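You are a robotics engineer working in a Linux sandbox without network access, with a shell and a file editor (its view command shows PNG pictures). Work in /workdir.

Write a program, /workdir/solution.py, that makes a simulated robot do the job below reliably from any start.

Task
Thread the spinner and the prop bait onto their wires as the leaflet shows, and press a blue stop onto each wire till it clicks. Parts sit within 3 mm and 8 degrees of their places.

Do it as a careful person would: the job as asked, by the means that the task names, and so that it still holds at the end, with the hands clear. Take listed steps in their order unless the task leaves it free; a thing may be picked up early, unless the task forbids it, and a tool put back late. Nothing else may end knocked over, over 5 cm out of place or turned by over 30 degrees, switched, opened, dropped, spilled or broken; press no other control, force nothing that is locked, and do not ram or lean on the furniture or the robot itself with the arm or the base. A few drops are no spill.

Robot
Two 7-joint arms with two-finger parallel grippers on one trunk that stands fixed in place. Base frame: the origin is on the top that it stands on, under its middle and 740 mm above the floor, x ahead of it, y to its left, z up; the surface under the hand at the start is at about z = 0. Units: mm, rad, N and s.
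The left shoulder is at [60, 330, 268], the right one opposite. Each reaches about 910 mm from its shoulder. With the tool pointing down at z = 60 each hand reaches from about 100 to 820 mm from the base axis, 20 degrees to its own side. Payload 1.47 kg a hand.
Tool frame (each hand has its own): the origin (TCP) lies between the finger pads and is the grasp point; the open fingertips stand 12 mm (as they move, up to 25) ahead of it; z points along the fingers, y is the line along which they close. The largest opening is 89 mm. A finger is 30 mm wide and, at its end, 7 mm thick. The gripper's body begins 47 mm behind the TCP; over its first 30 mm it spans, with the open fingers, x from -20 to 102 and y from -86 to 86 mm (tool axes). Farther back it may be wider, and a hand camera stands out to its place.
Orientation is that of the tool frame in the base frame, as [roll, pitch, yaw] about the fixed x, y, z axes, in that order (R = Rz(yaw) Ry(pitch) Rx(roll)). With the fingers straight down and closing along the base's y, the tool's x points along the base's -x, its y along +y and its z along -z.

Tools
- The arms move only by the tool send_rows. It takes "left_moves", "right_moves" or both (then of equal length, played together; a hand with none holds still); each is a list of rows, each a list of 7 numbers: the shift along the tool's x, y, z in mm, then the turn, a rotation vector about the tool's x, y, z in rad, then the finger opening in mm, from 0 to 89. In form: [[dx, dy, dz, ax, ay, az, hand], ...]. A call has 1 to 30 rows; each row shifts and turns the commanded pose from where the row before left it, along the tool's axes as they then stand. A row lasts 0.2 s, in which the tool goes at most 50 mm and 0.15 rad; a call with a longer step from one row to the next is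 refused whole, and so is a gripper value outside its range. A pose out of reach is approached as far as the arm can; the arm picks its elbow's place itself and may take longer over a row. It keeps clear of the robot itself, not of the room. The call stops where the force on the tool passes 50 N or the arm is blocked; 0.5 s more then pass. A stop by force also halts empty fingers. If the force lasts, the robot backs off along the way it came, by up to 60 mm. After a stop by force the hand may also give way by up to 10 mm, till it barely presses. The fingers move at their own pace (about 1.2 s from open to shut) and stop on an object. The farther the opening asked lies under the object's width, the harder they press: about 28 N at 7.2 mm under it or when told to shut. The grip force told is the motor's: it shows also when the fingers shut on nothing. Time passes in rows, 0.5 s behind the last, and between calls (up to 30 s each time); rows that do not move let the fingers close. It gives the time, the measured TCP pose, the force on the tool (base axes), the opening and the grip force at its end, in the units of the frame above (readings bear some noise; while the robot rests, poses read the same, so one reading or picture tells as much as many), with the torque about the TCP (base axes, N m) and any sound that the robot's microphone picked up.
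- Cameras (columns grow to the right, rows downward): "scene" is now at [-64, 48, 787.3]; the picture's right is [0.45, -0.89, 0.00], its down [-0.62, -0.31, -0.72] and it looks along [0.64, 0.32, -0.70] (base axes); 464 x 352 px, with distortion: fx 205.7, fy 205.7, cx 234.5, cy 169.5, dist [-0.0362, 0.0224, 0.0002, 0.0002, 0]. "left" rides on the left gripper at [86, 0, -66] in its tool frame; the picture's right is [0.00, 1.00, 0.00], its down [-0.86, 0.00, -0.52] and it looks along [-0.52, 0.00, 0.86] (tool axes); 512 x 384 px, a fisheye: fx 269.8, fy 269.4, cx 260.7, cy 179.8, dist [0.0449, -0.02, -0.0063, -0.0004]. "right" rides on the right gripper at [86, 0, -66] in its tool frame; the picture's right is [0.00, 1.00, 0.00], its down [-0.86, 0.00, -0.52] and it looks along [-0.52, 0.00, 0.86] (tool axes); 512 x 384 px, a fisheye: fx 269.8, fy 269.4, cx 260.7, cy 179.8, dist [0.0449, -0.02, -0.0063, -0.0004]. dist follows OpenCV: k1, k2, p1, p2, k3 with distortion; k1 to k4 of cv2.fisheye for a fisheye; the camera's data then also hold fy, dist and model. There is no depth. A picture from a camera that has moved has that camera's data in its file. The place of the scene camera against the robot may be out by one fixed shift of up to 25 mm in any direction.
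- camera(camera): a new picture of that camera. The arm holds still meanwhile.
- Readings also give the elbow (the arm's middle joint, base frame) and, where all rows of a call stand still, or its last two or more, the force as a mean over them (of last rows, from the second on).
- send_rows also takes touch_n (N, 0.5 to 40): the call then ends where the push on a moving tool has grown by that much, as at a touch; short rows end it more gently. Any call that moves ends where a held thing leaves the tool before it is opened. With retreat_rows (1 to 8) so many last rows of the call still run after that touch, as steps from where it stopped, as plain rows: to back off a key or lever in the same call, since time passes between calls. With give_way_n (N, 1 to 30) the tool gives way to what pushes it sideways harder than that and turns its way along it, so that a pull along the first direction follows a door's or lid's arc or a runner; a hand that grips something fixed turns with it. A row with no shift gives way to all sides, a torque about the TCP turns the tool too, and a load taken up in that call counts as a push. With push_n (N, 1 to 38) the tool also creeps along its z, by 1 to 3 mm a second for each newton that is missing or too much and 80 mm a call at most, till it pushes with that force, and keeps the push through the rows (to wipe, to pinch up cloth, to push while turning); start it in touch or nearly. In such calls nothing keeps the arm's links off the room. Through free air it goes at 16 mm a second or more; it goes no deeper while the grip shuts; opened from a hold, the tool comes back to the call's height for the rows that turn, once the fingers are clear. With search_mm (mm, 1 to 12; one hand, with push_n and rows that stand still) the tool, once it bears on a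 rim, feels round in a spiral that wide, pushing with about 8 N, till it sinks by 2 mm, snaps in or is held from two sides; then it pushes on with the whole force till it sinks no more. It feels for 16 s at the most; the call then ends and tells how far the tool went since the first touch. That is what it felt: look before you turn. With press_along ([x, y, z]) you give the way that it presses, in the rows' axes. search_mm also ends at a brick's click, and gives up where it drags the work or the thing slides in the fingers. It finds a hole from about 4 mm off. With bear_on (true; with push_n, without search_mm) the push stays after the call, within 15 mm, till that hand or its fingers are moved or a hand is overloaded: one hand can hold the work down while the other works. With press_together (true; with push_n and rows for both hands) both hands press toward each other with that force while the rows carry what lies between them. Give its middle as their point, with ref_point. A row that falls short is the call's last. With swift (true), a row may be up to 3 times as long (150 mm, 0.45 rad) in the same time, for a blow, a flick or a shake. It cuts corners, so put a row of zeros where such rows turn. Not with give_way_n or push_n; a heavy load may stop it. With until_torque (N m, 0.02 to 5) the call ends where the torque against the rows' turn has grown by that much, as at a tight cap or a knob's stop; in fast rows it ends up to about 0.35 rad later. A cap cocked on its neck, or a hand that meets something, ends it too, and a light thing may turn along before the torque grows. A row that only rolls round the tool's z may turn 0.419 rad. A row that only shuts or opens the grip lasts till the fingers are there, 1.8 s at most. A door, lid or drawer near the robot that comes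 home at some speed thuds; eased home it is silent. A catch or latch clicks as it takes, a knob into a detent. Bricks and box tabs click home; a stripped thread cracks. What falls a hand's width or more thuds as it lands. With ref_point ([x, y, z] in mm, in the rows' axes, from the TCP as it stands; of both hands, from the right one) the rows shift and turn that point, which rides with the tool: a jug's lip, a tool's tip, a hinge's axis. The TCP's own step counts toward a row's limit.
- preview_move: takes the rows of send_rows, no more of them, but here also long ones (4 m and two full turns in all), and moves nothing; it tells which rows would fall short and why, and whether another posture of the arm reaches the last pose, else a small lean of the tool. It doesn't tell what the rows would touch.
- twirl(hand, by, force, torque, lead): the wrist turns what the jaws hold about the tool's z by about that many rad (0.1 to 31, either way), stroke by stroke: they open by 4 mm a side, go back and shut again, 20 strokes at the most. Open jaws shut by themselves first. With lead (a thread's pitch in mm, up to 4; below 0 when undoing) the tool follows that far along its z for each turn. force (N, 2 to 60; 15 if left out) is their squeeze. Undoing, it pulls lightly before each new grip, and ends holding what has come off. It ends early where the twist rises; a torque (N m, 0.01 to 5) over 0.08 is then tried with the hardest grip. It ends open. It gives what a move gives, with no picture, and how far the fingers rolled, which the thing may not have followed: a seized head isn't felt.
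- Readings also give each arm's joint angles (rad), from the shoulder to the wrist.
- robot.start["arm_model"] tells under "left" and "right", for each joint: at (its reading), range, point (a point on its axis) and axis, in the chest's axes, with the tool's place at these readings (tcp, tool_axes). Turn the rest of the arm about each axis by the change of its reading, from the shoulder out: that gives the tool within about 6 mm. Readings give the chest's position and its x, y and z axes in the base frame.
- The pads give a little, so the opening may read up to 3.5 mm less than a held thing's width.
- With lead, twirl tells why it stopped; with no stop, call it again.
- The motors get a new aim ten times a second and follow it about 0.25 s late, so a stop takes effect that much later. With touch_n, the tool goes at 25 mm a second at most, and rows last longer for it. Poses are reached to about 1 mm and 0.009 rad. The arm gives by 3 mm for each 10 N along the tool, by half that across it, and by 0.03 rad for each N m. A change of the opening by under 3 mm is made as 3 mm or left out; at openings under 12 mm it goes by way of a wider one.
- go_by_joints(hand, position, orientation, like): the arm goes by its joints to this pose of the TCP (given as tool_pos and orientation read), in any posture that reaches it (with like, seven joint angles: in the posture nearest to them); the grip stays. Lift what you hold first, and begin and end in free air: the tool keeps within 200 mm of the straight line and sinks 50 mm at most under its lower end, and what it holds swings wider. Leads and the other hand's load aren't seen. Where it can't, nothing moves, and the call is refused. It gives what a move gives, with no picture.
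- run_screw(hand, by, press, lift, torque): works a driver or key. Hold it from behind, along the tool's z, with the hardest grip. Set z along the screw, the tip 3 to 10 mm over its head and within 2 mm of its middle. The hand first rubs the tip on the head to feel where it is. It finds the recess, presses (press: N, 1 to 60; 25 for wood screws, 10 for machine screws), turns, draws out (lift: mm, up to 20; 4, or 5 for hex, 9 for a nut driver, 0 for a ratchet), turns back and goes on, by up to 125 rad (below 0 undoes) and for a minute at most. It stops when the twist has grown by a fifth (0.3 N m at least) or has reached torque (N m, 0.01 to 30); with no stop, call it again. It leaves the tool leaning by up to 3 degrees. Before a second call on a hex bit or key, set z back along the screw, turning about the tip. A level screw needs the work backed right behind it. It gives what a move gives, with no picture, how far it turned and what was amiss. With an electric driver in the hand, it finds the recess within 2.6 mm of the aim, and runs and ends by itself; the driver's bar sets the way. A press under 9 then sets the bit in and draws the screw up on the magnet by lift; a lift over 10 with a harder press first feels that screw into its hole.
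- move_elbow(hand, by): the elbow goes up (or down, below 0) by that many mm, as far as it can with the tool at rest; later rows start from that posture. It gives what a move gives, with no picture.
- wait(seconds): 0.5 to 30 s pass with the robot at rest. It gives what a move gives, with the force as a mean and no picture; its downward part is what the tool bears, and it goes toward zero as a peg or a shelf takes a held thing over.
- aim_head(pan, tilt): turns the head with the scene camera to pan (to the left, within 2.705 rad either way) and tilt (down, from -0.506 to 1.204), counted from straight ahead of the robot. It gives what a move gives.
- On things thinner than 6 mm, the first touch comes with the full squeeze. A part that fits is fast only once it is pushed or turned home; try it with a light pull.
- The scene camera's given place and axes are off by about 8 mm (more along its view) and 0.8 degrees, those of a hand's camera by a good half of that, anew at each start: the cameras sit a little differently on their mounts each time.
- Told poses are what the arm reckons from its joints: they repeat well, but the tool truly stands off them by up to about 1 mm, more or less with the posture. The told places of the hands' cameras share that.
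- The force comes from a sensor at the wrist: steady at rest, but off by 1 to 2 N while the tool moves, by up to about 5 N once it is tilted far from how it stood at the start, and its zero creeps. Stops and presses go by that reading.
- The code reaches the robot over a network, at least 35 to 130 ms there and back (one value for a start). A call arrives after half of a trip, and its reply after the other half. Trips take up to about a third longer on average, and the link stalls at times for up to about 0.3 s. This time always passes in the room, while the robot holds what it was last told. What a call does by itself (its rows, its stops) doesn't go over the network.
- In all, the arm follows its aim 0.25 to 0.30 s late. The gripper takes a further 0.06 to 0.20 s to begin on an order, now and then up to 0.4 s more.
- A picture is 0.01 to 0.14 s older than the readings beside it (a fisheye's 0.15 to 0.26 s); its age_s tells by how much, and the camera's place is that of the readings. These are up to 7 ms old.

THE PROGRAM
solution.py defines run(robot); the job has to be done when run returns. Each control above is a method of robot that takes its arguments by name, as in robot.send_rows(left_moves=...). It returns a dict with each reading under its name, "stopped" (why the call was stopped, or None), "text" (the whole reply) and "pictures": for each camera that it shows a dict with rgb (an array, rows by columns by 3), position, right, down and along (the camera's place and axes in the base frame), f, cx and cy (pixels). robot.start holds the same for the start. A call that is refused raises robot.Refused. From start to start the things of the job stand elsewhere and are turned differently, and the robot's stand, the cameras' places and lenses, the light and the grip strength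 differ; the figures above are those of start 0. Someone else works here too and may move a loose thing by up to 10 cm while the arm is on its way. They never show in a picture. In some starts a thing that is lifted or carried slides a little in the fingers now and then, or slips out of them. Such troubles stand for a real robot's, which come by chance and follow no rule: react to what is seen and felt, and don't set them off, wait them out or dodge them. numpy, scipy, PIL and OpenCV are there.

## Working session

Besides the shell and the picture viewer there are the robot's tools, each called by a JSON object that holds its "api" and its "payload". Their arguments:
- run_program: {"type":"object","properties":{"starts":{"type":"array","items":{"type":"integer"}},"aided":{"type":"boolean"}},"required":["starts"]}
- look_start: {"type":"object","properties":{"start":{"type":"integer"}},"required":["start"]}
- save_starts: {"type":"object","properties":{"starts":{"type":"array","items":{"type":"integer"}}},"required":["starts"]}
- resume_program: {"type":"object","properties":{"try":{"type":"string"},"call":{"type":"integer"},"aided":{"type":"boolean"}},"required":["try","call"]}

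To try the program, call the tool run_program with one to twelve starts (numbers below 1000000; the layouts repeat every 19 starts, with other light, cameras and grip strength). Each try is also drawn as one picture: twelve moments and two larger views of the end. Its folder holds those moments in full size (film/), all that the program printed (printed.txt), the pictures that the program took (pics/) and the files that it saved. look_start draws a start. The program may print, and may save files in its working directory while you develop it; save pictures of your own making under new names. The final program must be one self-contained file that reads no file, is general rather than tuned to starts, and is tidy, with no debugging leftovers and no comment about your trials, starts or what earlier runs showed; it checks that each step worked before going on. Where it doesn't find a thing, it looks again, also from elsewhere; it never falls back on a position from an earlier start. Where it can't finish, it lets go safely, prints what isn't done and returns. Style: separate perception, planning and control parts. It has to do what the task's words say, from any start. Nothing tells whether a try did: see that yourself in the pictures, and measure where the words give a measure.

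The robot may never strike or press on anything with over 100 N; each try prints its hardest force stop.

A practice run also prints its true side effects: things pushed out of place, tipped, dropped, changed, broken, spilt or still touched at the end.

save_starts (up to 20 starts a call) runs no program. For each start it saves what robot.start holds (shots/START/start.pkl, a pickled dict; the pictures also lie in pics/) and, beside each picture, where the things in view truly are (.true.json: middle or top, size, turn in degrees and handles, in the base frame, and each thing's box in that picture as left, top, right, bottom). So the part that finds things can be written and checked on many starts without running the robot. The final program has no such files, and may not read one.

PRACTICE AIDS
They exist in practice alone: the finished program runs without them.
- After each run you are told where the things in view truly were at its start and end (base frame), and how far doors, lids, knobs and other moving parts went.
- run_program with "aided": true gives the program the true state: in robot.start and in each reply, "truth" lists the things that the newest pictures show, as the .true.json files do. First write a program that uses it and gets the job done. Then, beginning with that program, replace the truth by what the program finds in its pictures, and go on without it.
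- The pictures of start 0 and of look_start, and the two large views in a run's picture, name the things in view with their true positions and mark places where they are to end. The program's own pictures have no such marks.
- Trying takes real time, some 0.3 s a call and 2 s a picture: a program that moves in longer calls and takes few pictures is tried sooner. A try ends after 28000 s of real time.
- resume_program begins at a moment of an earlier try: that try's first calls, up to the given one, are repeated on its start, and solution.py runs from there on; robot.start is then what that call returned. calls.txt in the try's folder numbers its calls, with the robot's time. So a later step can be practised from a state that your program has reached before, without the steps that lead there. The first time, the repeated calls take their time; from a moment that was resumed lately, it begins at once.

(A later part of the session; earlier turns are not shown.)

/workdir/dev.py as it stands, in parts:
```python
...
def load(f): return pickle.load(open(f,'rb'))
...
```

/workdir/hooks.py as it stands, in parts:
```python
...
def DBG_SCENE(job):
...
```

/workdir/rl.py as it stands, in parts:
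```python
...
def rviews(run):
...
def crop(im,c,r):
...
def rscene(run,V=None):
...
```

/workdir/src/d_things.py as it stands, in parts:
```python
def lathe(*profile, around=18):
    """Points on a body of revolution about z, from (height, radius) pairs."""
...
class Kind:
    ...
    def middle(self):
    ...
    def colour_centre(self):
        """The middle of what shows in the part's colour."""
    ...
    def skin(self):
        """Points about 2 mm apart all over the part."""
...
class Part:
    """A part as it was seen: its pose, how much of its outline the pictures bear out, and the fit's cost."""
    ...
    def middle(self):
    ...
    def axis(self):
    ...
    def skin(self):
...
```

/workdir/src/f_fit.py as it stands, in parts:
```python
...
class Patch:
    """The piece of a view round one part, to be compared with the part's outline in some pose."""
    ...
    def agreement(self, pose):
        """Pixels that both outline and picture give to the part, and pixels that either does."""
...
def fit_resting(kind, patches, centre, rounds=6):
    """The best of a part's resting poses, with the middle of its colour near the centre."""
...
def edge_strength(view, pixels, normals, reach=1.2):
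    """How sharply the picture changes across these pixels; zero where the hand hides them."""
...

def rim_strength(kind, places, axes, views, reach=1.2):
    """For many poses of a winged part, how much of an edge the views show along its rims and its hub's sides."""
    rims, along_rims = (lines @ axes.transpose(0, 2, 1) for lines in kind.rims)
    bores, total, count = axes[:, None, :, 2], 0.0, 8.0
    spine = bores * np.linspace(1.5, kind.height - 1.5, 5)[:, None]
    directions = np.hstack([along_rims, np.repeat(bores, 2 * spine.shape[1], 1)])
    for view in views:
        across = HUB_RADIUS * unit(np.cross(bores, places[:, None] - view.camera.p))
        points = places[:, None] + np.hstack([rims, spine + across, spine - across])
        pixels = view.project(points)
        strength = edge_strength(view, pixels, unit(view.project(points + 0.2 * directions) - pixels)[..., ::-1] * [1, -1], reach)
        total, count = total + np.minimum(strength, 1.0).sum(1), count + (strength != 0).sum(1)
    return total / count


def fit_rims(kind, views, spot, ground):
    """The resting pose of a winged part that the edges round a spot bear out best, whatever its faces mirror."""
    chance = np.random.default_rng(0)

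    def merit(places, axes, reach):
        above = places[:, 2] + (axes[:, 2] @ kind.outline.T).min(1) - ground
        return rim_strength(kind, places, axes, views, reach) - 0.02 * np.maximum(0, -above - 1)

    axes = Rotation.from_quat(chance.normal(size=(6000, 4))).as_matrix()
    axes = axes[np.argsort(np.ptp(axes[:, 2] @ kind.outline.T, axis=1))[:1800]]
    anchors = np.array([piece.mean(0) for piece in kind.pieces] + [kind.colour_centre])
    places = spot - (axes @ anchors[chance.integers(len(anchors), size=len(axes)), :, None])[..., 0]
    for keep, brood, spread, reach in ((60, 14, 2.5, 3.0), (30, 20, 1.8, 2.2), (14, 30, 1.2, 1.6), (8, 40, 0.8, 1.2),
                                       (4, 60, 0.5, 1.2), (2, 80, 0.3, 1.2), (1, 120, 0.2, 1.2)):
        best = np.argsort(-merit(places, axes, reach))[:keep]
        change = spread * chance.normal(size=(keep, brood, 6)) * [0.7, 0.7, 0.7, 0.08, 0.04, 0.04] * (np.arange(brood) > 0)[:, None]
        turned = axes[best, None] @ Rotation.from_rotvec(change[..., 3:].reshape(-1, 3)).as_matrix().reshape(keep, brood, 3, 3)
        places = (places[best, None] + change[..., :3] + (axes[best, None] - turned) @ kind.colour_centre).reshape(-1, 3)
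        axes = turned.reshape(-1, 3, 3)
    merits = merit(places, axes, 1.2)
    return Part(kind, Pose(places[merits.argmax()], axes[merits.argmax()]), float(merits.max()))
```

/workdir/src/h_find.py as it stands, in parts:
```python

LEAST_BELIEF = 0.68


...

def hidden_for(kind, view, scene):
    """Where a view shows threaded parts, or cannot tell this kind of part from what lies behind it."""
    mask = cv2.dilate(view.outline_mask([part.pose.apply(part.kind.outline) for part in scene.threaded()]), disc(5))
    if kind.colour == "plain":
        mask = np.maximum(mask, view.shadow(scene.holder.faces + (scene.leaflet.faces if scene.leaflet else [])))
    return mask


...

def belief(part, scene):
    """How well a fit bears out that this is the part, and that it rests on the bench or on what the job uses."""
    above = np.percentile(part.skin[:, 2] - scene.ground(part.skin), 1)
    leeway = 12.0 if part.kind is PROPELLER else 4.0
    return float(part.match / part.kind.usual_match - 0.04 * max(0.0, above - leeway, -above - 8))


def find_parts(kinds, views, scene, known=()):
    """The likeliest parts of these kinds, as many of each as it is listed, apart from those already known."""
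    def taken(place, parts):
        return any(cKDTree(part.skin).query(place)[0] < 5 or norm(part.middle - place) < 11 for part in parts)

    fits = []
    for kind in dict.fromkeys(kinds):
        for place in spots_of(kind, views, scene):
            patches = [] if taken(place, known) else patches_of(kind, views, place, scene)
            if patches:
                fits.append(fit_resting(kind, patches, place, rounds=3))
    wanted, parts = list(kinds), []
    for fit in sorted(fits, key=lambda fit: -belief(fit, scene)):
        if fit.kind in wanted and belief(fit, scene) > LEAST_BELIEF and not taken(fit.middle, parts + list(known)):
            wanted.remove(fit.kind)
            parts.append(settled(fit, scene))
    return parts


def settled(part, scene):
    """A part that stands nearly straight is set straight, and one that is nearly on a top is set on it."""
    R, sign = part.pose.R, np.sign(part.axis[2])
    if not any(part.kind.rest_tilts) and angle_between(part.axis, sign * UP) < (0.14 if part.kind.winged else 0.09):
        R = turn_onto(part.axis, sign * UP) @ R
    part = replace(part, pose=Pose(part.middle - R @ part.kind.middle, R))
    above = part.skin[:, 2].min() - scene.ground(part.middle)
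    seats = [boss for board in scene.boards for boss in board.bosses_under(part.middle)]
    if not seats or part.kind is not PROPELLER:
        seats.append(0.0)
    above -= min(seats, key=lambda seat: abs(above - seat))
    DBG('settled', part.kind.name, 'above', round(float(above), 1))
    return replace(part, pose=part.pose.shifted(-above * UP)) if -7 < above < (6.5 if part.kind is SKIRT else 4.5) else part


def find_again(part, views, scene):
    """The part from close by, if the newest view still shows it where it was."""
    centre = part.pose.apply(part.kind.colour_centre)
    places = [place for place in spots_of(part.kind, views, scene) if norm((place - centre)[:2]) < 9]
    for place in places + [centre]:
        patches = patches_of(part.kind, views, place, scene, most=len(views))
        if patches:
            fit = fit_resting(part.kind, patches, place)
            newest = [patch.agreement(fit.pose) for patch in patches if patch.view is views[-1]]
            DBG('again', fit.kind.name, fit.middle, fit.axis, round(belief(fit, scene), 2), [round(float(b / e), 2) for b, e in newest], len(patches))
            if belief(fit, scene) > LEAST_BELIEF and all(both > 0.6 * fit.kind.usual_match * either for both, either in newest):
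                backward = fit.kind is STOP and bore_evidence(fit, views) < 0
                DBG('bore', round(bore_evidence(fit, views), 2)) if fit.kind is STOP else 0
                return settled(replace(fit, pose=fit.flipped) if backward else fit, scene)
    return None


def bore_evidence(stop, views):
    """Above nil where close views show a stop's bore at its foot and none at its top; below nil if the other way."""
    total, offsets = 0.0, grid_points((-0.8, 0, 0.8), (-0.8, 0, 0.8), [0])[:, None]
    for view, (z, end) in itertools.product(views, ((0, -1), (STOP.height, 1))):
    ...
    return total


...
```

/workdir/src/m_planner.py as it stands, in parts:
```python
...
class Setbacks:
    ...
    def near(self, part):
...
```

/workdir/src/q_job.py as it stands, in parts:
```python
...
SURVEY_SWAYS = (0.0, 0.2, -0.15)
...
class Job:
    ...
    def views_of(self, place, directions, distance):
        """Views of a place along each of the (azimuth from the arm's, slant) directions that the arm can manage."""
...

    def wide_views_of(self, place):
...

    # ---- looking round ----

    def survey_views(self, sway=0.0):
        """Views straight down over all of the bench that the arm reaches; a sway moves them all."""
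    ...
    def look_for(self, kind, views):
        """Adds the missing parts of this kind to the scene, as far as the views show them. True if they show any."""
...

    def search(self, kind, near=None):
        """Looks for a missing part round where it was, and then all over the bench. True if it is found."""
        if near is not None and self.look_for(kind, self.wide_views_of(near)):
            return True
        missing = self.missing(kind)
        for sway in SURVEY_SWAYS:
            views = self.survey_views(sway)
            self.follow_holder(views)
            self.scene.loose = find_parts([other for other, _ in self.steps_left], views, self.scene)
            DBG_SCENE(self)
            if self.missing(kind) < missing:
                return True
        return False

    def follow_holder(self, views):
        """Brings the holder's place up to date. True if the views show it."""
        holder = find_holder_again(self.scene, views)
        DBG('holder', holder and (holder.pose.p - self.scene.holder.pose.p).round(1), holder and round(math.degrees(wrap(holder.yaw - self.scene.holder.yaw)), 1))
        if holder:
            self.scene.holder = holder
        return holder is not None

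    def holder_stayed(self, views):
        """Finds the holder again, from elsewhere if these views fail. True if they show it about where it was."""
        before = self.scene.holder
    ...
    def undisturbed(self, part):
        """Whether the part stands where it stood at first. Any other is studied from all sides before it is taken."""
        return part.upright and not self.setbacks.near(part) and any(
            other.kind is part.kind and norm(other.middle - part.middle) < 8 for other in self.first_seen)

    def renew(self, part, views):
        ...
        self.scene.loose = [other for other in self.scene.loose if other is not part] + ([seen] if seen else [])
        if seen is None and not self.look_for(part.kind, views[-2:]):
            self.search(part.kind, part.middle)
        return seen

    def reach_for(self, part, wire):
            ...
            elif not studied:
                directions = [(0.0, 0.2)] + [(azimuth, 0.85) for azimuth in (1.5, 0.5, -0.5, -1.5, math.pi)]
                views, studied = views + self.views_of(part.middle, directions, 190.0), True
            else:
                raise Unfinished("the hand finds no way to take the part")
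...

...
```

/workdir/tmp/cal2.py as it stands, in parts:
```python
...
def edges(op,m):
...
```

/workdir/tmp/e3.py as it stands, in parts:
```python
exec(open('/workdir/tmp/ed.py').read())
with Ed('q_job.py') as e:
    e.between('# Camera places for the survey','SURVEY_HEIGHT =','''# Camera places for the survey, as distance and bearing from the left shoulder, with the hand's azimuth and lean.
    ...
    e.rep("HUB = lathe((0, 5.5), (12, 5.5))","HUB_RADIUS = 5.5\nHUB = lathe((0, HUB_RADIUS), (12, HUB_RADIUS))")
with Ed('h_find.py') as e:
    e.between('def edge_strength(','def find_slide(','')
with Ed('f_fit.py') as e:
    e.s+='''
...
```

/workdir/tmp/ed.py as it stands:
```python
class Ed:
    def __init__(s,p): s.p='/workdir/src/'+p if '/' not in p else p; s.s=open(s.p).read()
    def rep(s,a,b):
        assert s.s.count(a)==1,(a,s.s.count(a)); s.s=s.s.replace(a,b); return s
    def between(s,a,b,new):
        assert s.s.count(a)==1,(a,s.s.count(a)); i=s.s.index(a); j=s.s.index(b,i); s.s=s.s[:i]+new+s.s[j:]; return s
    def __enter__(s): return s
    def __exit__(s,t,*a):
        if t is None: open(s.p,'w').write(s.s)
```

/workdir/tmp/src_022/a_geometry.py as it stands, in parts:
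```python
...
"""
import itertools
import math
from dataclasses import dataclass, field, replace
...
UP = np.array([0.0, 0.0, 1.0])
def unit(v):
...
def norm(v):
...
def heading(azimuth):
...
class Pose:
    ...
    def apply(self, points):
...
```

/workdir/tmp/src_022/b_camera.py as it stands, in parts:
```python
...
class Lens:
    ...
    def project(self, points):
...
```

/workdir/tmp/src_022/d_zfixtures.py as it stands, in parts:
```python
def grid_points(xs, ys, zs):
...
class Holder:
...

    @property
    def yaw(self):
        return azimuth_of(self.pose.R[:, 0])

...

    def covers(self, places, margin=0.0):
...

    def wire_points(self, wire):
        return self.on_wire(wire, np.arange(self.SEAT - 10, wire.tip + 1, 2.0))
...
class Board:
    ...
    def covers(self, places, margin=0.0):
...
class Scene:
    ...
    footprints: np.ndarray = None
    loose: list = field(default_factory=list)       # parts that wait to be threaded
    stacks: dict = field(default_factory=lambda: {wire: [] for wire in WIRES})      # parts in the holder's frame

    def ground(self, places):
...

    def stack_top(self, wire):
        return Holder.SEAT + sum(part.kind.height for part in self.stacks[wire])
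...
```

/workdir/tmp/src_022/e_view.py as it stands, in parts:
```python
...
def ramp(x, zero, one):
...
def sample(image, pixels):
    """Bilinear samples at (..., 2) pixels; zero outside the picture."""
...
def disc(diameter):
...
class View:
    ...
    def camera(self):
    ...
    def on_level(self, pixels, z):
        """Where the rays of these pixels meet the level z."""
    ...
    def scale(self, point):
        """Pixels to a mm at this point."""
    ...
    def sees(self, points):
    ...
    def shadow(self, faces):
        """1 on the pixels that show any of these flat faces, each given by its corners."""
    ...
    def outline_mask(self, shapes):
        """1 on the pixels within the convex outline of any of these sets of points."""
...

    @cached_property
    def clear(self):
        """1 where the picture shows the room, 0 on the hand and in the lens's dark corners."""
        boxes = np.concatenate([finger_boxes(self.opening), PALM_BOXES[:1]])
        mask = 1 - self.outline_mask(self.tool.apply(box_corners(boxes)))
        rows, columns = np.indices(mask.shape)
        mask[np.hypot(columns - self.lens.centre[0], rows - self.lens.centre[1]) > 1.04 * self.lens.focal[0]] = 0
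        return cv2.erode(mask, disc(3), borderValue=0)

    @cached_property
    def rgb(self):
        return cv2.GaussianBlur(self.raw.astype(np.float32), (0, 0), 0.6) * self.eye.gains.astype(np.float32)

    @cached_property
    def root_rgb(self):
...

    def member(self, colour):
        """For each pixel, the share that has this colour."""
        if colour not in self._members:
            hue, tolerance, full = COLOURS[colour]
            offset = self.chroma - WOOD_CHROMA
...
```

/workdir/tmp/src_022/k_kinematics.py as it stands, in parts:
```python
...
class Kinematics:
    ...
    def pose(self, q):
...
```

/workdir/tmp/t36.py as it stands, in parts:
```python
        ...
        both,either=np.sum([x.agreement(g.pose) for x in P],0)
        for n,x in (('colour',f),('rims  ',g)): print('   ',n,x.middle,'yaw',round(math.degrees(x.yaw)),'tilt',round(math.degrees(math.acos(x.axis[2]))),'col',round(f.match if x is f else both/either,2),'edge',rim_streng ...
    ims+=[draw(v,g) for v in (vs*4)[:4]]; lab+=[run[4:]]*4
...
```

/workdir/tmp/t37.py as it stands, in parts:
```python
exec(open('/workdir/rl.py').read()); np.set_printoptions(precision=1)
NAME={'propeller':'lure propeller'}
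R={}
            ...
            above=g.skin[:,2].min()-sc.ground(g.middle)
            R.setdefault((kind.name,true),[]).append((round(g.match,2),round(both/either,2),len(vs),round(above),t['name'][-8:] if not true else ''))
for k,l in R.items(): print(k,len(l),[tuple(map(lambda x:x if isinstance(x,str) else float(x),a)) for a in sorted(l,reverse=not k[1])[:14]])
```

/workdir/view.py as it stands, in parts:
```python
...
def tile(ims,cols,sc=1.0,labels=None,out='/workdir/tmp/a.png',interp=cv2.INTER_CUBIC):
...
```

```bash
cd /workdir; cat > tmp/e4.py <<'EOF'
exec(open('/workdir/tmp/ed.py').read())
with Ed('f_fit.py') as e:
    e.rep('def rim_strength(kind, places, axes, views, reach=1.2):','def rim_strength(kind, places, axes, views, reach=1.2, aside=0.0):')
    e.rep('''        strength = edge_strength(view, pixels, unit(view.project(points + 0.2 * directions) - pixels)[..., ::-1] * [1, -1], reach)
''','''        normals = unit(view.project(points + 0.2 * directions) - pixels)[..., ::-1] * [1, -1]
        strength = edge_strength(view, pixels + aside * normals, normals, reach)
''')
    e.rep('''    merits = merit(places, axes, 1.2)
    return Part(kind, Pose(places[merits.argmax()], axes[merits.argmax()]), float(merits.max()))
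''','''    best = [merit(places, axes, 1.2).argmax()]
    on, inside, outside = (rim_strength(kind, places[best], axes[best], views, aside=aside)[0] for aside in (0, -4, 4))
    return Part(kind, Pose(places[best][0], axes[best][0]), float(on - (inside + outside) / 2))
''')
EOF
python tmp/e4.py; sed -i 's/round(g.match,2),round(both\/either,2)/round(g.match,2),round(float(both\/either),2)/; s/\[:14\]/[:9]/' tmp/t37.py; sed -i "s/'col',round(f.match if x is f else both\/either,2)/'m',round(x.match,2)/" tmp/t36.py; python tmp/t36.py | grep rims & python tmp/t37.py 021_start0 021_start1 021_start4 021_start6 022_start7 022_start8 022_start10 022_start11 022_start12 022_start13 022_start16 022_start17; wait
```

```text
    rims   [408.8 207.2  24.9] yaw -140 tilt 3 m 0.6 edge [0.78] 3 0.2
    rims   [429.8 220.4  28. ] yaw 34 tilt 172 m 0.68 edge [0.83] 4 0.3
    rims   [673.6 553.2  16. ] yaw -37 tilt 135 m 0.28 edge [0.76] 6 0.3
    rims   [446.2 246.7  26.2] yaw 48 tilt 5 m 0.55 edge [0.72] 5 0.3
    rims   [542.3 382.3   5. ] yaw -68 tilt 140 m 0.55 edge [0.9] 6 0.3
    rims   [412.  369.9   6. ] yaw -47 tilt 101 m 0.52 edge [0.84] 6 0.4
    rims   [415.3 291.5  18.3] yaw -76 tilt 102 m 0.47 edge [0.74] 6 0.4
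    rims   [477.  390.8  11.7] yaw 92 tilt 157 m 0.37 edge [0.61] 3 0.2
    rims   [476.8 390.8   6.3] yaw 93 tilt 80 m 0.41 edge [0.6] 6 0.4
('propeller', False) 500 [(0.49, 0.21, 1.0, 11.0, ' t-shirt'), (0.48, 0.15, 1.0, -1.0, 'ropeller'), (0.47, 0.35, 1.0, -1.0, 'ite bead'), (0.42, 0.25, 1.0, -1.0, 'ire stop'), (0.4, 0.45, 1.0, 1.0, 'humb nut'), (0.4, 0.32, 2.0, -1.0, 'ure body'), (0.4, 0.21, 4.0, -3.0, 'ire stop'), (0.4, 0.21, 1.0, -1.0, 'ite bead'), (0.39, 0.41, 3.0, -1.0, 'ite bead')]
('propeller', True) 29 [(0.47, 0.77, 4.0, 7.0, ''), (0.48, 0.79, 3.0, 9.0, ''), (0.5, 0.76, 2.0, 6.0, ''), (0.5, 0.8, 2.0, 7.0, ''), (0.51, 0.79, 4.0, 8.0, ''), (0.51, 0.8, 3.0, 8.0, ''), (0.52, 0.77, 4.0, 7.0, ''), (0.52, 0.78, 4.0, 7.0, ''), (0.52, 0.85, 1.0, 0.0, '')]
('spinner blade', True) 12 [(0.32, 0.78, 4.0, -1.0, ''), (0.39, 0.83, 4.0, -3.0, ''), (0.41, 0.78, 4.0, 1.0, ''), (0.42, 0.8, 4.0, 0.0, ''), (0.43, 0.82, 4.0, -1.0, ''), (0.44, 0.84, 4.0, -1.0, ''), (0.45, 0.85, 4.0, -1.0, ''), (0.48, 0.84, 4.0, -1.0, ''), (0.5, 0.82, 4.0, -1.0, '')]
('spinner blade', False) 35 [(0.46, 0.42, 4.0, -1.0, 't weight'), (0.4, 0.37, 4.0, 0.0, 't weight'), (0.4, 0.36, 4.0, -1.0, 't weight'), (0.35, 0.47, 4.0, 0.0, 't weight'), (0.35, 0.39, 4.0, -1.0, 't weight'), (0.35, 0.35, 4.0, -1.0, 't weight'), (0.32, 0.4, 4.0, 0.0, 't weight'), (0.32, 0.39, 4.0, 0.0, 't weight'), (0.31, 0.39, 4.0, -1.0, 't weight')]
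```

```bash
cd /workdir; cat > tmp/e5.py <<'EOF'
exec(open('/workdir/tmp/ed.py').read())
with Ed('e_view.py') as e:
    e.rep('''    def member(self, colour):
        """For each pixel, the share that has this colour."""
        if colour not in self._members:
''','''    @cached_property
    def pale(self):
        """Where small white or grey things may be: all that is plain, but on a plain ground only what stands out."""
        plain, size = self.member("plain"), disc(24 * self.lens.focal[0] / (self.camera.p[2] - 10))
        broad = cv2.dilate(cv2.morphologyEx((plain > 0.5).astype(np.uint8), cv2.MORPH_OPEN, size), disc(3))
        ground = cv2.medianBlur((50 * self.light).clip(0, 255).astype(np.uint8), 2 * len(size) + 1) / 50
        return (plain * np.where(broad, ramp(np.abs(self.light - ground), 0.06, 0.18), 1)).astype(np.float32)

    def member(self, colour):
        """For each pixel, the share that has this colour."""
        if colour == "pale":
            return self.pale
        if colour not in self._members:
''')
EOF
python tmp/e5.py; cat > tmp/t38.py <<'EOF'
exec(open('/workdir/rl.py').read()); np.set_printoptions(precision=1)
ims=[]
for run,idx in (('022_start11',(4,6)),('022_start13',(4,15)),('022_start16',(3,16))):
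    V=rviews(run); sc=rscene(run,V)
    for i in idx:
        v=V[i]; c=v.project(sc.holder.pose.apply([0,0,14])); ims+=[crop(v.rgb,c,110),crop(v.pale*255,c,110)]
tile(ims,6,1.0)
EOF
python tmp/t38.py
```

```text
(no output)
```

View /workdir/tmp/a.png

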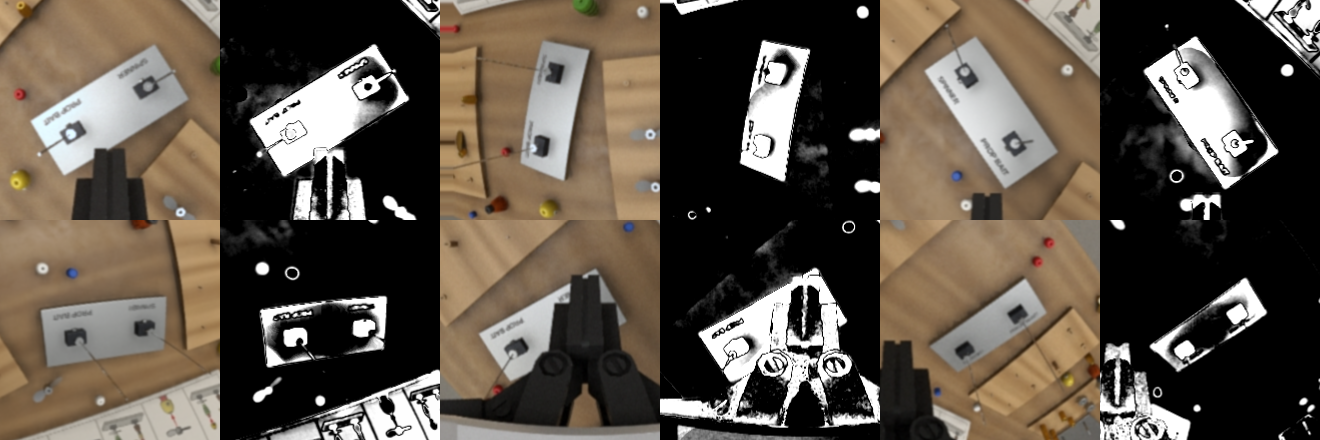

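```bash
cd /workdir; cat > tmp/e6.py <<'EOF'
exec(open('/workdir/tmp/ed.py').read())
with Ed('e_view.py') as e:
    e.between('''    @cached_property
    def pale(self):''','''    def member(self, colour):''','''    def against(self, ground):
        """This view with, where the mask marks a grey ground, only that counted as plain which stands out from it."""
        blur, weights = 9 * self.lens.focal[0] / self.camera.p[2], ground * self.clear
        for _ in range(4):
            sheen = cv2.GaussianBlur(weights * self.light, (0, 0), blur) / (cv2.GaussianBlur(weights, (0, 0), blur) + 1e-6)
            odd = ramp(np.abs(self.light - sheen), 0.06, 0.16)
            weights = ground * self.clear * (1.01 - odd)
        other = copy.copy(self)
        other._members = {"plain": np.where(ground > 0, odd, self.member("plain")).astype(np.float32)}
        return other

''')
    e.rep('''        if colour == "pale":
            return self.pale
''','')
with Ed('a_geometry.py') as e:
    e.rep('import itertools\n','import copy\nimport itertools\n')
with Ed('d_zfixtures.py') as e:
    e.between('''    @property
    def faces(self):
        corners = np.array([(1, 1, 0)''','''    def wire_points''','''    def plate(self, margin, z=TOP):
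        """The corners of the plate's outline at this height."""
        corners = np.array([(1, 1), (-1, 1), (-1, -1), (1, -1)]) * np.add(self.HALF, margin)
        return self.pose.apply(np.column_stack([corners, np.full(4, z)]))

    @property
    def fittings(self):
        """Convex shapes round the clamps, the wires and the labels."""
        shapes = (grid_points((-13, 13), (-11, 11), (self.TOP, 31)), lathe((30, 6.5), (self.SEAT + 1, 6.5)),
                  grid_points((-22, 22), (-33, -24), [self.TOP]))
        return [self.pose.apply(shape + [wire.offset, 0, 0]) for wire in WIRES for shape in shapes]

''')
    e.rep('''    loose: list = field(default_factory=list)       # parts that wait to be threaded
''','''    loose: list = field(default_factory=list)       # parts that wait to be threaded
    decoys: list = field(default_factory=list)      # what passed for parts from afar, but not from close by
''')
with Ed('h_find.py') as e:
    e.rep("LEAST_BELIEF = 0.68\n","FAINT_BELIEF, LEAST_BELIEF, FIRM_BELIEF = 0.45, 0.68, 0.85\n")
    e.between('def hidden_for(','def belief(','''def sights(kind, views, scene):
    """The views as they tell this kind of part from its ground, each with a mask of where it cannot."""
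    holder, threaded, pairs = scene.holder, [part.pose.apply(part.kind.outline) for part in scene.threaded()], []
    for view in views:
        hidden = cv2.dilate(view.outline_mask(threaded), disc(5))
        if kind.colour == "plain":
            top = view.shadow([holder.plate(-2.0)]) * (1 - cv2.dilate(view.outline_mask(holder.fittings), disc(3)))
            faces = [holder.plate(1.5, z) for z in (0, holder.TOP / 2, holder.TOP)]
            grey = np.maximum(view.shadow(faces + (scene.leaflet.faces if scene.leaflet else [])),
                              view.outline_mask(holder.fittings))
            view, hidden = view.against(top), np.maximum(hidden, grey - top)
        pairs.append((view, hidden))
    return pairs


def spots_of(kind, sight, scene):
    """Places where several views agree on a blob of the part's colour and size."""
    views = [view for view, _ in sight]
    maps = [cv2.GaussianBlur(view.member(kind.colour), (0, 0), 1.5) for view in views]
    section = ConvexHull(kind.skin[:, :2]).volume
    spots = []
    for view, hidden in sight:
        mask = view.member(kind.colour) * view.clear * (1 - hidden)
        if scene.leaflet:
            mask *= 1 - view.shadow(scene.leaflet.faces)
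        mask = cv2.morphologyEx((mask > 0.5).astype(np.uint8), cv2.MORPH_OPEN, disc(3))
        _, _, stats, centres = cv2.connectedComponentsWithStats(cv2.morphologyEx(mask, cv2.MORPH_CLOSE, disc(3)))
        for area, pixel in zip(stats[1:, cv2.CC_STAT_AREA], centres[1:]):
            foot = view.on_level(pixel, 0)
            size = area / view.scale(foot) ** 2
            if not 0.15 * section < size < 5 * section or unit(view.camera.p - foot)[2] < 0.5:
                continue
            heights = np.arange(3, 48, 2.0)
            places = np.array([view.on_level(pixel, z) for z in heights])
            seen = np.array([other.sees(places) for other in views])
            shares = np.array([sample(share, other.project(places)) for other, share in zip(views, maps)])
            support = (shares * seen).sum(0) / (seen.sum(0) + 0.3)
            best = np.argmax(support - 0.002 * np.abs(heights - scene.ground(foot) - kind.colour_centre[2]))
            if support[best] > 0.3 and scene.may_hold_parts(places[best]):
                spots.append((support[best] * min(3, seen[:, best].sum()), places[best]))
    kept = []
    for _, place in sorted(spots, key=lambda spot: -spot[0]):
        if all(norm((place - other)[:2]) > 0.5 * kind.radius + 6 for other in kept):
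            kept.append(place)
    return kept


def patches_of(kind, sight, middle, most):
    """Patches from the views that show this place best."""
    ring = middle + kind.radius * 0.7 * np.array([heading(a) for a in np.arange(0, 6, 0.8)] + [UP * 0])
    shown = [(view.sees(ring).mean(), view, hidden) for view, hidden in sight]
    shown = sorted((entry for entry in shown if entry[0] > 0.5), key=lambda entry: -entry[0] * entry[1].scale(middle))
    patches = [Patch(view, kind, middle, hidden) for _, view, hidden in shown[:most]]
    return [patch for patch in patches if len(patch.pixels) > 20]


''')
    e.between('def find_parts(','def settled(','''def fit_part(kind, patches, spot, scene, rounds):
    """The part at a spot by its colour or, as wings may mirror the wood, by its edges."""
    fit = fit_resting(kind, patches, spot, rounds)
    if kind.winged and belief(fit, scene) < FIRM_BELIEF:
        by_rims = fit_rims(kind, [patch.view for patch in patches], spot, scene.ground(spot))
        if by_rims.match > 0.2:
            fit = min(fit, fit_resting(kind, patches, by_rims.pose.apply(kind.colour_centre), rounds), key=lambda fit: fit.cost)
        by_rims = replace(by_rims, match=kind.usual_match * min(0.35 + by_rims.match, FIRM_BELIEF - 0.01))
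        if len(patches) > 2 and belief(fit, scene) < FIRM_BELIEF and belief(by_rims, scene) > min(belief(fit, scene), LEAST_BELIEF):
            return by_rims
    return fit


def find_parts(kinds, views, scene, known=(), least=LEAST_BELIEF):
    """The likeliest parts of these kinds, as many of each as it is listed, apart from those already known."""
    def taken(place, parts):
        return any(cKDTree(part.skin).query(place)[0] < 5 or norm(part.middle - place) < 11 for part in parts)

    fits = []
    for kind in dict.fromkeys(kinds):
        sight = sights(kind, views, scene)
        for place in spots_of(kind, sight, scene):
            patches = [] if taken(place, known) else patches_of(kind, sight, place, 4)
            if patches:
                fits.append(fit_part(kind, patches, place, scene, rounds=3))
    wanted, parts = list(kinds), []
    for fit in sorted(fits, key=lambda fit: -belief(fit, scene)):
        decoys = [decoy for decoy in scene.decoys if decoy.kind is fit.kind and belief(fit, scene) < FIRM_BELIEF]
        if fit.kind in wanted and belief(fit, scene) > least and not taken(fit.middle, parts + decoys + list(known)):
            wanted.remove(fit.kind)
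            parts.append(settled(fit, scene))
    return parts


''')
    e.between('def find_again(','def bore_evidence(','''def bears_out(patch, part):
    """Whether this one view shows the part where it is fitted."""
    both, either = patch.agreement(part.pose)
    return both > 0.6 * part.kind.usual_match * either or (
        part.kind.winged and rim_strength(part.kind, part.pose.p[None], part.pose.R[None], [patch.view])[0] > 0.35)


def find_again(part, views, scene):
    """The part from close by, if the newest view still shows it where it was."""
    kind, centre = part.kind, part.pose.apply(part.kind.colour_centre)
    sight = sights(kind, views, scene)
    for place in [place for place in spots_of(kind, sight, scene) if norm((place - centre)[:2]) < 9] + [centre]:
        patches = patches_of(kind, sight, place, len(views))
        if patches:
            fit = fit_part(kind, patches, place, scene, rounds=6)
            DBG('again', kind.name, fit.middle, fit.axis, round(belief(fit, scene), 2), len(patches))
            if belief(fit, scene) > LEAST_BELIEF and all(bears_out(patch, fit) for patch in patches if patch.view is sight[-1][0]):
                backward = kind is STOP and bore_evidence(fit, views) < 0
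                DBG('bore', round(bore_evidence(fit, views), 2)) if kind is STOP else 0
                return settled(replace(fit, pose=fit.flipped) if backward else fit, scene)
    return None


''')
with Ed('d_zfixtures.py') as e:
    e.rep('''    def stack_top(self, wire):''','''    def may_hold_parts(self, place):
        """Not so on the other job's board or beyond it."""
        if self.other_board is None:
            return True
        return not self.other_board.covers(place) and norm(place - self.holder.pose.p) < 60 + norm(
            self.other_board.pose.p - self.holder.pose.p)

    def stack_top(self, wire):''')
EOF
python tmp/e6.py; cat > tmp/t39.py <<'EOF'
exec(open('/workdir/rl.py').read()); np.set_printoptions(precision=0)
for s in range(19):
    T={}
    for f in glob.glob(f'shots/{s}/pics/*.true.json'):
        d=json.load(open(f)); d=d if isinstance(d,list) else d.get('things',[])
        for t in d: T[(t['name'],str(t.get('centre',t.get('top'))))]=t
    h=[np.array(t['centre']) for t in T.values() if t['name']=='wire holder'][0]
    own=[t for t in T.values() if any(w in t['name'] for w in ('bead','stop','lure','bullet','blade'))]
    oth=[t for t in T.values() if t not in own and 'centre' in t and t['name'] not in('wire holder','leaflet','blue t-shirt')]
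    d=lambda t:round(norm((np.array(t['centre'])-h)[:2]))
    print(s,h[:2],'own max',max(map(d,own)),'others',[(t['name'],d(t),round(norm(np.array(t['centre'][:2])-[60,330]))) for t in sorted(oth,key=d)[:3]],[d(t) for t in oth if 'board' in t['name']])
EOF
python tmp/t39.py | cut -c1-200
```

```text
0 [643. 297.] own max 331 others [] []
1 [610. 348.] own max 348 others [] []
2 [611. 316.] own max 360 others [] []
3 [568. 380.] own max 327 others [] []
4 [646. 370.] own max 361 others [] []
5 [590. 292.] own max 339 others [] []
6 [607. 323.] own max 325 others [] []
7 [644. 282.] own max 382 others [] []
8 [580. 369.] own max 314 others [] []
9 [586. 325.] own max 372 others [] []
10 [632. 328.] own max 239 others [] []
11 [569. 331.] own max 286 others [] []
12 [619. 322.] own max 309 others [] []
13 [618. 332.] own max 282 others [] []
14 [627. 329.] own max 332 others [] []
15 [641. 393.] own max 348 others [] []
16 [602. 399.] own max 350 others [] []
17 [612. 357.] own max 333 others [] []
18 [642. 316.] own max 354 others [] []
```

```bash
cd /workdir; cat > tmp/e7.py <<'EOF'
exec(open('/workdir/tmp/ed.py').read())
with Ed('d_zfixtures.py') as e:
    e.between('''        return not self.other_board.covers(place) and''','''    def stack_top''','''        other = self.other_board.pose.p
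        return not self.other_board.covers(place) and (place - other) @ unit(other - self.holder.pose.p) < 60

''')
with Ed('q_job.py') as e:
    e.between('''    def search(self, kind, near=None):''','''    def follow_holder''','''    def search(self, kind, near=None):
        """Looks for a missing part round where it was, all over the bench, and then at what is faintly like it."""
        scene, views = self.scene, [] if near is None else self.wide_views_of(near)
        if self.look_for(kind, views):
            return True
        missing = self.missing(kind)
        for sway in SURVEY_SWAYS:
            survey = self.survey_views(sway)
            self.follow_holder(survey)
            scene.loose = find_parts([other for other, _ in self.steps_left], survey, scene)
            DBG_SCENE(self)
            if self.missing(kind) < missing:
                return True
            views += survey
        for suspect in find_parts([kind] * 4, views, scene, scene.loose, FAINT_BELIEF):
            DBG('suspect', suspect.middle, suspect.match)
            part = find_again(suspect, self.study(suspect), scene)
            if part:
                scene.loose.append(part)
                return True
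            scene.decoys.append(suspect)
        return False

''')
    e.rep('''    # ---- looking round ----
''','''    def study(self, part):
        """Close views of a part from above and from all round."""
        directions = [(0.0, 0.2)] + [(azimuth, 0.85) for azimuth in (1.5, 0.5, -0.5, -1.5, math.pi)]
        return self.views_of(part.middle, directions, 190.0)

    # ---- looking round ----
''')
    e.rep('''                directions = [(0.0, 0.2)] + [(azimuth, 0.85) for azimuth in (1.5, 0.5, -0.5, -1.5, math.pi)]
                views, studied = views + self.views_of(part.middle, directions, 190.0), True
''','''                views, studied = views + self.study(part), True
''')
    e.rep('''        if seen is None and not self.look_for(part.kind, views[-2:]):
            self.search(part.kind, part.middle)
''','''        if seen is None:
            self.scene.decoys.append(part)
            if not self.look_for(part.kind, views[-2:]):
                self.search(part.kind, part.middle)
''')
    e.rep('''        return part.upright and not self.setbacks.near(part) and any(''','''        return part.upright and part.match > 0.75 * part.kind.usual_match and not self.setbacks.near(part) and any(''')
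EOF
python tmp/e7.py; cat > tmp/t40.py <<'EOF'
exec(open('/workdir/rl.py').read()); np.set_printoptions(precision=1)
cases=[('022_start12',BLADE,[542,383,6],230,241),('022_start12',BLADE,[542,383,6],230,233),('022_start11',PROPELLER,[412,371,6],14,17),('022_start11',PROPELLER,[412,371,6],17,25),('022_start12',PROPELLER,[415,291,18],58,61),('022_start16',PROPELLER,[477,391,6],317,320),('022_start16',PROPELLER,[477,391,6],320,326)]
C={}
for run,kind,p,a,b in cases:
    if run not in C: V=rviews(run); C[run]=V,rscene(run,V)
    V,sc=C[run]; V=V[a:b]; t0=time.time()
    print(run,kind.name,p,[(x.middle,round(math.degrees(math.acos(x.axis[2]))),round(belief(x,sc),2)) for x in find_parts([kind]*5,V,sc,[q for q in sc.loose if q.kind is not kind],FAINT_BELIEF)],round(time.time()-t0,1))
EOF
python tmp/t40.py & time python tmp/t30.py 021_start0 021_start1 021_start4 021_start6 021_start12 022_start7 022_start8 022_start10 022_start11 022_start13 022_start16 022_start17; wait
```

```text
022_start12 spinner blade [542, 383, 6] [(array([542.3, 382.5,   5.3]), 138, 1.03), (array([690.1, 506. ,  22.2]), 156, 0.64), (array([658. , 340.2,  21.6]), 137, 0.57)] 2.8
022_start12 spinner blade [542, 383, 6] [(array([542.4, 382.3,   5.7]), 24, 1.03), (array([660.5, 337.4,  21.2]), 127, 0.61), (array([564.5, 186. ,   6.5]), 131, 0.55), (array([682.4, 354. ,  20.9]), 131, 0.54), (array([607.9, 235.8,   6.4]), 134, 0.55)] 2.2
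022_start11 propeller [412, 371, 6] [(array([446.1, 246. ,  26. ]), 0, 0.91), (array([410.7, 370. ,   7.5]), 19, 0.79), (array([407.7, 452.9,  13.4]), 106, 0.66), (array([310. ,  94. ,   7.2]), 14, 0.54), (array([256.4, 128.7,   6.8]), 9, 0.51)] 7.8
022_start11 propeller [412, 371, 6] [(array([412.2, 370.1,   6.5]), 78, 0.84), (array([314.1, 174.2,   8.1]), 134, 0.81), (array([354.3, 127.7,   7.9]), 54, 0.79), (array([532.2, -41.1,   8.7]), 138, 0.77), (array([402.3,  86.2,   9.5]), 50, 0.77)] 23.6
022_start12 propeller [415, 291, 18] [(array([483.8, 418.7,  10.7]), 84, 0.69), (array([597.7, 274.7,  20.8]), 104, 0.5), (array([413.5, 292.8,  22.9]), 82, 0.5), (array([366.6,   0.1,   7.8]), 16, 0.47), (array([374.2,  28.6,   7.3]), 11, 0.46)] 4.5
022_start16 propeller [477, 391, 6] [(array([477. , 390.8,   7.7]), 157, 0.72), (array([579.3, 442.3,  35.5]), 24, 0.66), (array([642. , 354.3,  40.8]), 29, 0.56), (array([568.4, 421.7,  21. ]), 95, 0.56), (array([635.2, 347.4,  21.8]), 153, 0.55)] 7.5
022_start16 propeller [477, 391, 6] [(array([476.8, 390.9,   6.2]), 98, 0.76), (array([674.3, 349.8,  14.3]), 14, 0.76), (array([623.6, 347.7,  10.9]), 44, 0.52), (array([573.9, 425.4,  10.3]), 68, 0.47), (array([616.7, 457.9,  11.6]), 23, 0.61)] 5.4
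021_start0 ['head [839.7 439.4  12.5] ax -1.0 truth ([841.0, 439.0, 13.0], 0)', 'spinner blade [730.5 572.8  10. ] ax 0.8 truth ([731.0, 573.0, 11.0], 39)']
021_start1 []
021_start4 []
021_start6 ['white bead [830.1 501.    7. ] ax 1.0 truth ([830.0, 502.0, 7.0], 93)', 'striped body [526.5 257.5  11.9] ax 0.1 truth ([527.0, 258.0, 11.0], 83)']
021_start12 ['white bead [866.7 425.4   7.4] ax -0.0 truth ([867.0, 425.0, 7.0], 93)', 'stop [326.9 220.1   5.9] ax 0.0 truth ([327.0, 220.0, 6.0], 90)']
022_start7 ['skirt [887.6 527.8  13.3] ax 0.0 truth ([886.0, 525.0, 14.0], 81)']
022_start8 []
022_start10 ['white bead [491.7 487.4   7.4] ax -0.0 truth ([492.0, 487.0, 7.0], 0)']
022_start11 ['white bead MISSING truth [([568.0, 150.0, 7.0], 0), ([408.0, 453.0, 7.0], 0)]']
022_start13 []
022_start16 ['stop MISSING truth [([740.0, 311.0, 7.0], 0), ([346.0, 392.0, 7.0], 0)]']
022_start17 []
real	6m8.108s
user	9m15.574s
sys	0m3.298s
```

```bash
cd /workdir; cat > tmp/e8.py <<'EOF'
exec(open('/workdir/tmp/ed.py').read())
with Ed('f_fit.py') as e:
    e.rep('''    """For many poses of a winged part, how much of an edge the views show along its rims and its hub's sides."""''',
          '''    """For many poses of a winged part, how much of an edge the views show at points of its rims and its hub's sides."""''')
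    e.rep("axes[:, None, :, 2], 0.0, 8.0","axes[:, None, :, 2], 0.0, 0.1")
    e.rep("total + np.minimum(strength, 1.0).sum(1), count + (strength != 0).sum(1)","total + np.minimum(strength, 1.0), count + (strength != 0)")
    e.rep("rim_strength(kind, places, axes, views, reach) - 0.02","rim_strength(kind, places, axes, views, reach).mean(1) - 0.02")
    e.rep("float(on - (inside + outside) / 2))","float(np.mean(on - (inside + outside) / 2)))")
with Ed('h_find.py') as e:
    e.rep("[patch.view])[0] > 0.35)","[patch.view]).mean() > 0.3)")
EOF
python tmp/e8.py; cat > tmp/t41.py <<'EOF'
exec(open('/workdir/rl.py').read()); np.set_printoptions(precision=1)
sets={'a':[('022_start11',[(14,17),(17,25),(25,33),(0,8)]),('022_start12',[(58,61),(61,69),(69,77),(0,8)]),('022_start13',[(0,8)])],'b':[('022_start16',[(317,320),(320,326),(0,8)]),('022_start17',[(0,8)]),('022_start8',[(0,8)]),('022_start10',[(0,8)]),('021_start4',[(0,8)]),('021_start6',[(0,8)])]}[sys.argv[1]]
out=[]; kind=PROPELLER
for run,rs in sets:
    VV=rviews(run); sc=rscene(run,VV)
    for a,b in rs:
        V=VV[a:b]; T=[t for v in V for t in v.truth if 'centre' in t]; sight=sights(kind,V,sc)
        for s in spots_of(kind,sight,sc):
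            P=patches_of(kind,sight,s,4)
            if len(P)<3: continue
            vs=[x.view for x in P]; g=fit_rims(kind,vs,s,sc.ground(s)); t=min(T,key=lambda t:norm((g.middle-t['centre'])[:2])); d=norm((g.middle-t['centre'])[:2])
            if g.middle[2]>36 or (t['name']!='lure propeller' and d<20 and 'board' not in t['name']) or (t['name']=='lure propeller' and 4<d<30): continue
            R=[rim_strength(kind,g.pose.p[None],g.pose.R[None],vs,aside=x)[0] for x in (0,-4,4)]
            hub=np.mean([sample(v.member('plain'),v.project(g.pose.apply(lathe((4,2),(8,2),around=4)))).mean() for v in vs])
            both,either=np.sum([x.agreement(g.pose) for x in P],0)
            out.append(dict(run=run,ab=(a,b),true=t['name']=='lure propeller' and d<4,tilt=t.get('tilt'),R=R,hub=hub,col=both/either,mid=g.middle,above=g.skin[:,2].min()-sc.ground(g.middle),n=len(vs)))
pickle.dump(out,open(f'tmp/rims_{sys.argv[1]}.pkl','wb'))
EOF
python tmp/t41.py a & python tmp/t41.py b; wait; cat > tmp/t42.py <<'EOF'
exec(open('/workdir/rl.py').read()); np.set_printoptions(precision=2)
D=load('tmp/rims_a.pkl')+load('tmp/rims_b.pkl'); print(len(D),sum(d['true'] for d in D))
def sm(x): return np.convolve(x,np.ones(5)/5,'valid')
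st={'mean':lambda d,c:c.mean(),'p20':lambda d,c:np.percentile(sm(c),20),'on20':lambda d,c:np.percentile(sm(d['R'][0]),20),'on10':lambda d,c:np.percentile(sm(d['R'][0]),10),'wing':lambda d,c:min(c[20:39].mean(),c[39:-10].mean()),'hub':lambda d,c:d['hub'],
'mix':lambda d,c:c.mean()+0.5*np.percentile(sm(d['R'][0]),15)+0.3*min(d['hub'],0.7)}
for n,f in st.items():
    v=np.array([f(d,d['R'][0]-(d['R'][1]+d['R'][2])/2) for d in D]); t=np.array([d['true'] for d in D]); ly=np.array([bool(d['tilt']) and 30<d['tilt']<150 for d in D])
    print(n,'lying',v[t&ly],'standing min',np.sort(v[t&~ly])[:3],'false',np.sort(v[~t])[::-1][:8])
for i in np.argsort(-v*~t)[:6]: print({k:x for k,x in D[i].items() if k!='R'})
EOF
python tmp/t42.py
```

```text
267 23
mean lying [0.44 0.52 0.44 0.36 0.41] standing min [0.36 0.38 0.47] false [0.51 0.47 0.46 0.46 0.45 0.45 0.42 0.41]
p20 lying [0.32 0.38 0.17 0.1  0.29] standing min [0.08 0.2  0.34] false [0.31 0.28 0.27 0.25 0.24 0.22 0.19 0.18]
on20 lying [0.78 0.78 0.64 0.49 0.5 ] standing min [0.38 0.5  0.58] false [0.82 0.76 0.71 0.7  0.68 0.64 0.63 0.63]
on10 lying [0.75 0.7  0.59 0.43 0.47] standing min [0.28 0.37 0.52] false [0.56 0.55 0.54 0.54 0.54 0.53 0.53 0.53]
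wing lying [0.36 0.52 0.5  0.11 0.38] standing min [0.36 0.46 0.46] false [0.52 0.48 0.45 0.45 0.43 0.41 0.4  0.4 ]
hub lying [1.   0.99 0.6  1.   0.92] standing min [0.5  0.9  0.91] false [1.   1.   1.   1.   1.   1.   0.96 0.92]
mix lying [1.03 1.11 0.93 0.8  0.86] standing min [0.69 0.82 0.95] false [0.84 0.84 0.81 0.81 0.81 0.77 0.76 0.75]
{'run': '022_start16', 'ab': (317, 320), 'true': False, 'tilt': 0, 'hub': np.float32(0.74742705), 'col': np.float32(0.33080822), 'mid': array([660.91, 357.97,  28.19]), 'above': np.float64(6.04972514843443), 'n': 3}
{'run': '022_start11', 'ab': (17, 25), 'true': False, 'tilt': 0, 'hub': np.float32(0.02718157), 'col': np.float32(0.15186955), 'mid': array([532.01, -38.24,  10.15]), 'above': np.float64(-0.9522713484663612), 'n': 4}
{'run': '022_start12', 'ab': (69, 77), 'true': False, 'tilt': 90, 'hub': np.float32(0.28329977), 'col': np.float32(0.1443678), 'mid': array([342.96, 145.67,   8.22]), 'above': np.float64(0.16035477922247932), 'n': 4}
{'run': '022_start12', 'ab': (69, 77), 'true': False, 'tilt': 90, 'hub': np.float32(0.55464053), 'col': np.float32(0.30389762), 'mid': array([292.29,  95.17,   6.73]), 'above': np.float64(-0.18630713790474474), 'n': 4}
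{'run': '022_start11', 'ab': (17, 25), 'true': False, 'tilt': 0, 'hub': np.float32(0.07085072), 'col': np.float32(0.16286077), 'mid': array([313.96, 174.33,   7.14]), 'above': np.float64(-0.9450730624227806), 'n': 4}
{'run': '022_start11', 'ab': (17, 25), 'true': False, 'tilt': 0, 'hub': np.float32(0.094119534), 'col': np.float32(0.16767403), 'mid': array([354.79, 129.28,   5.22]), 'above': np.float64(-2.800961731963879), 'n': 4}
```

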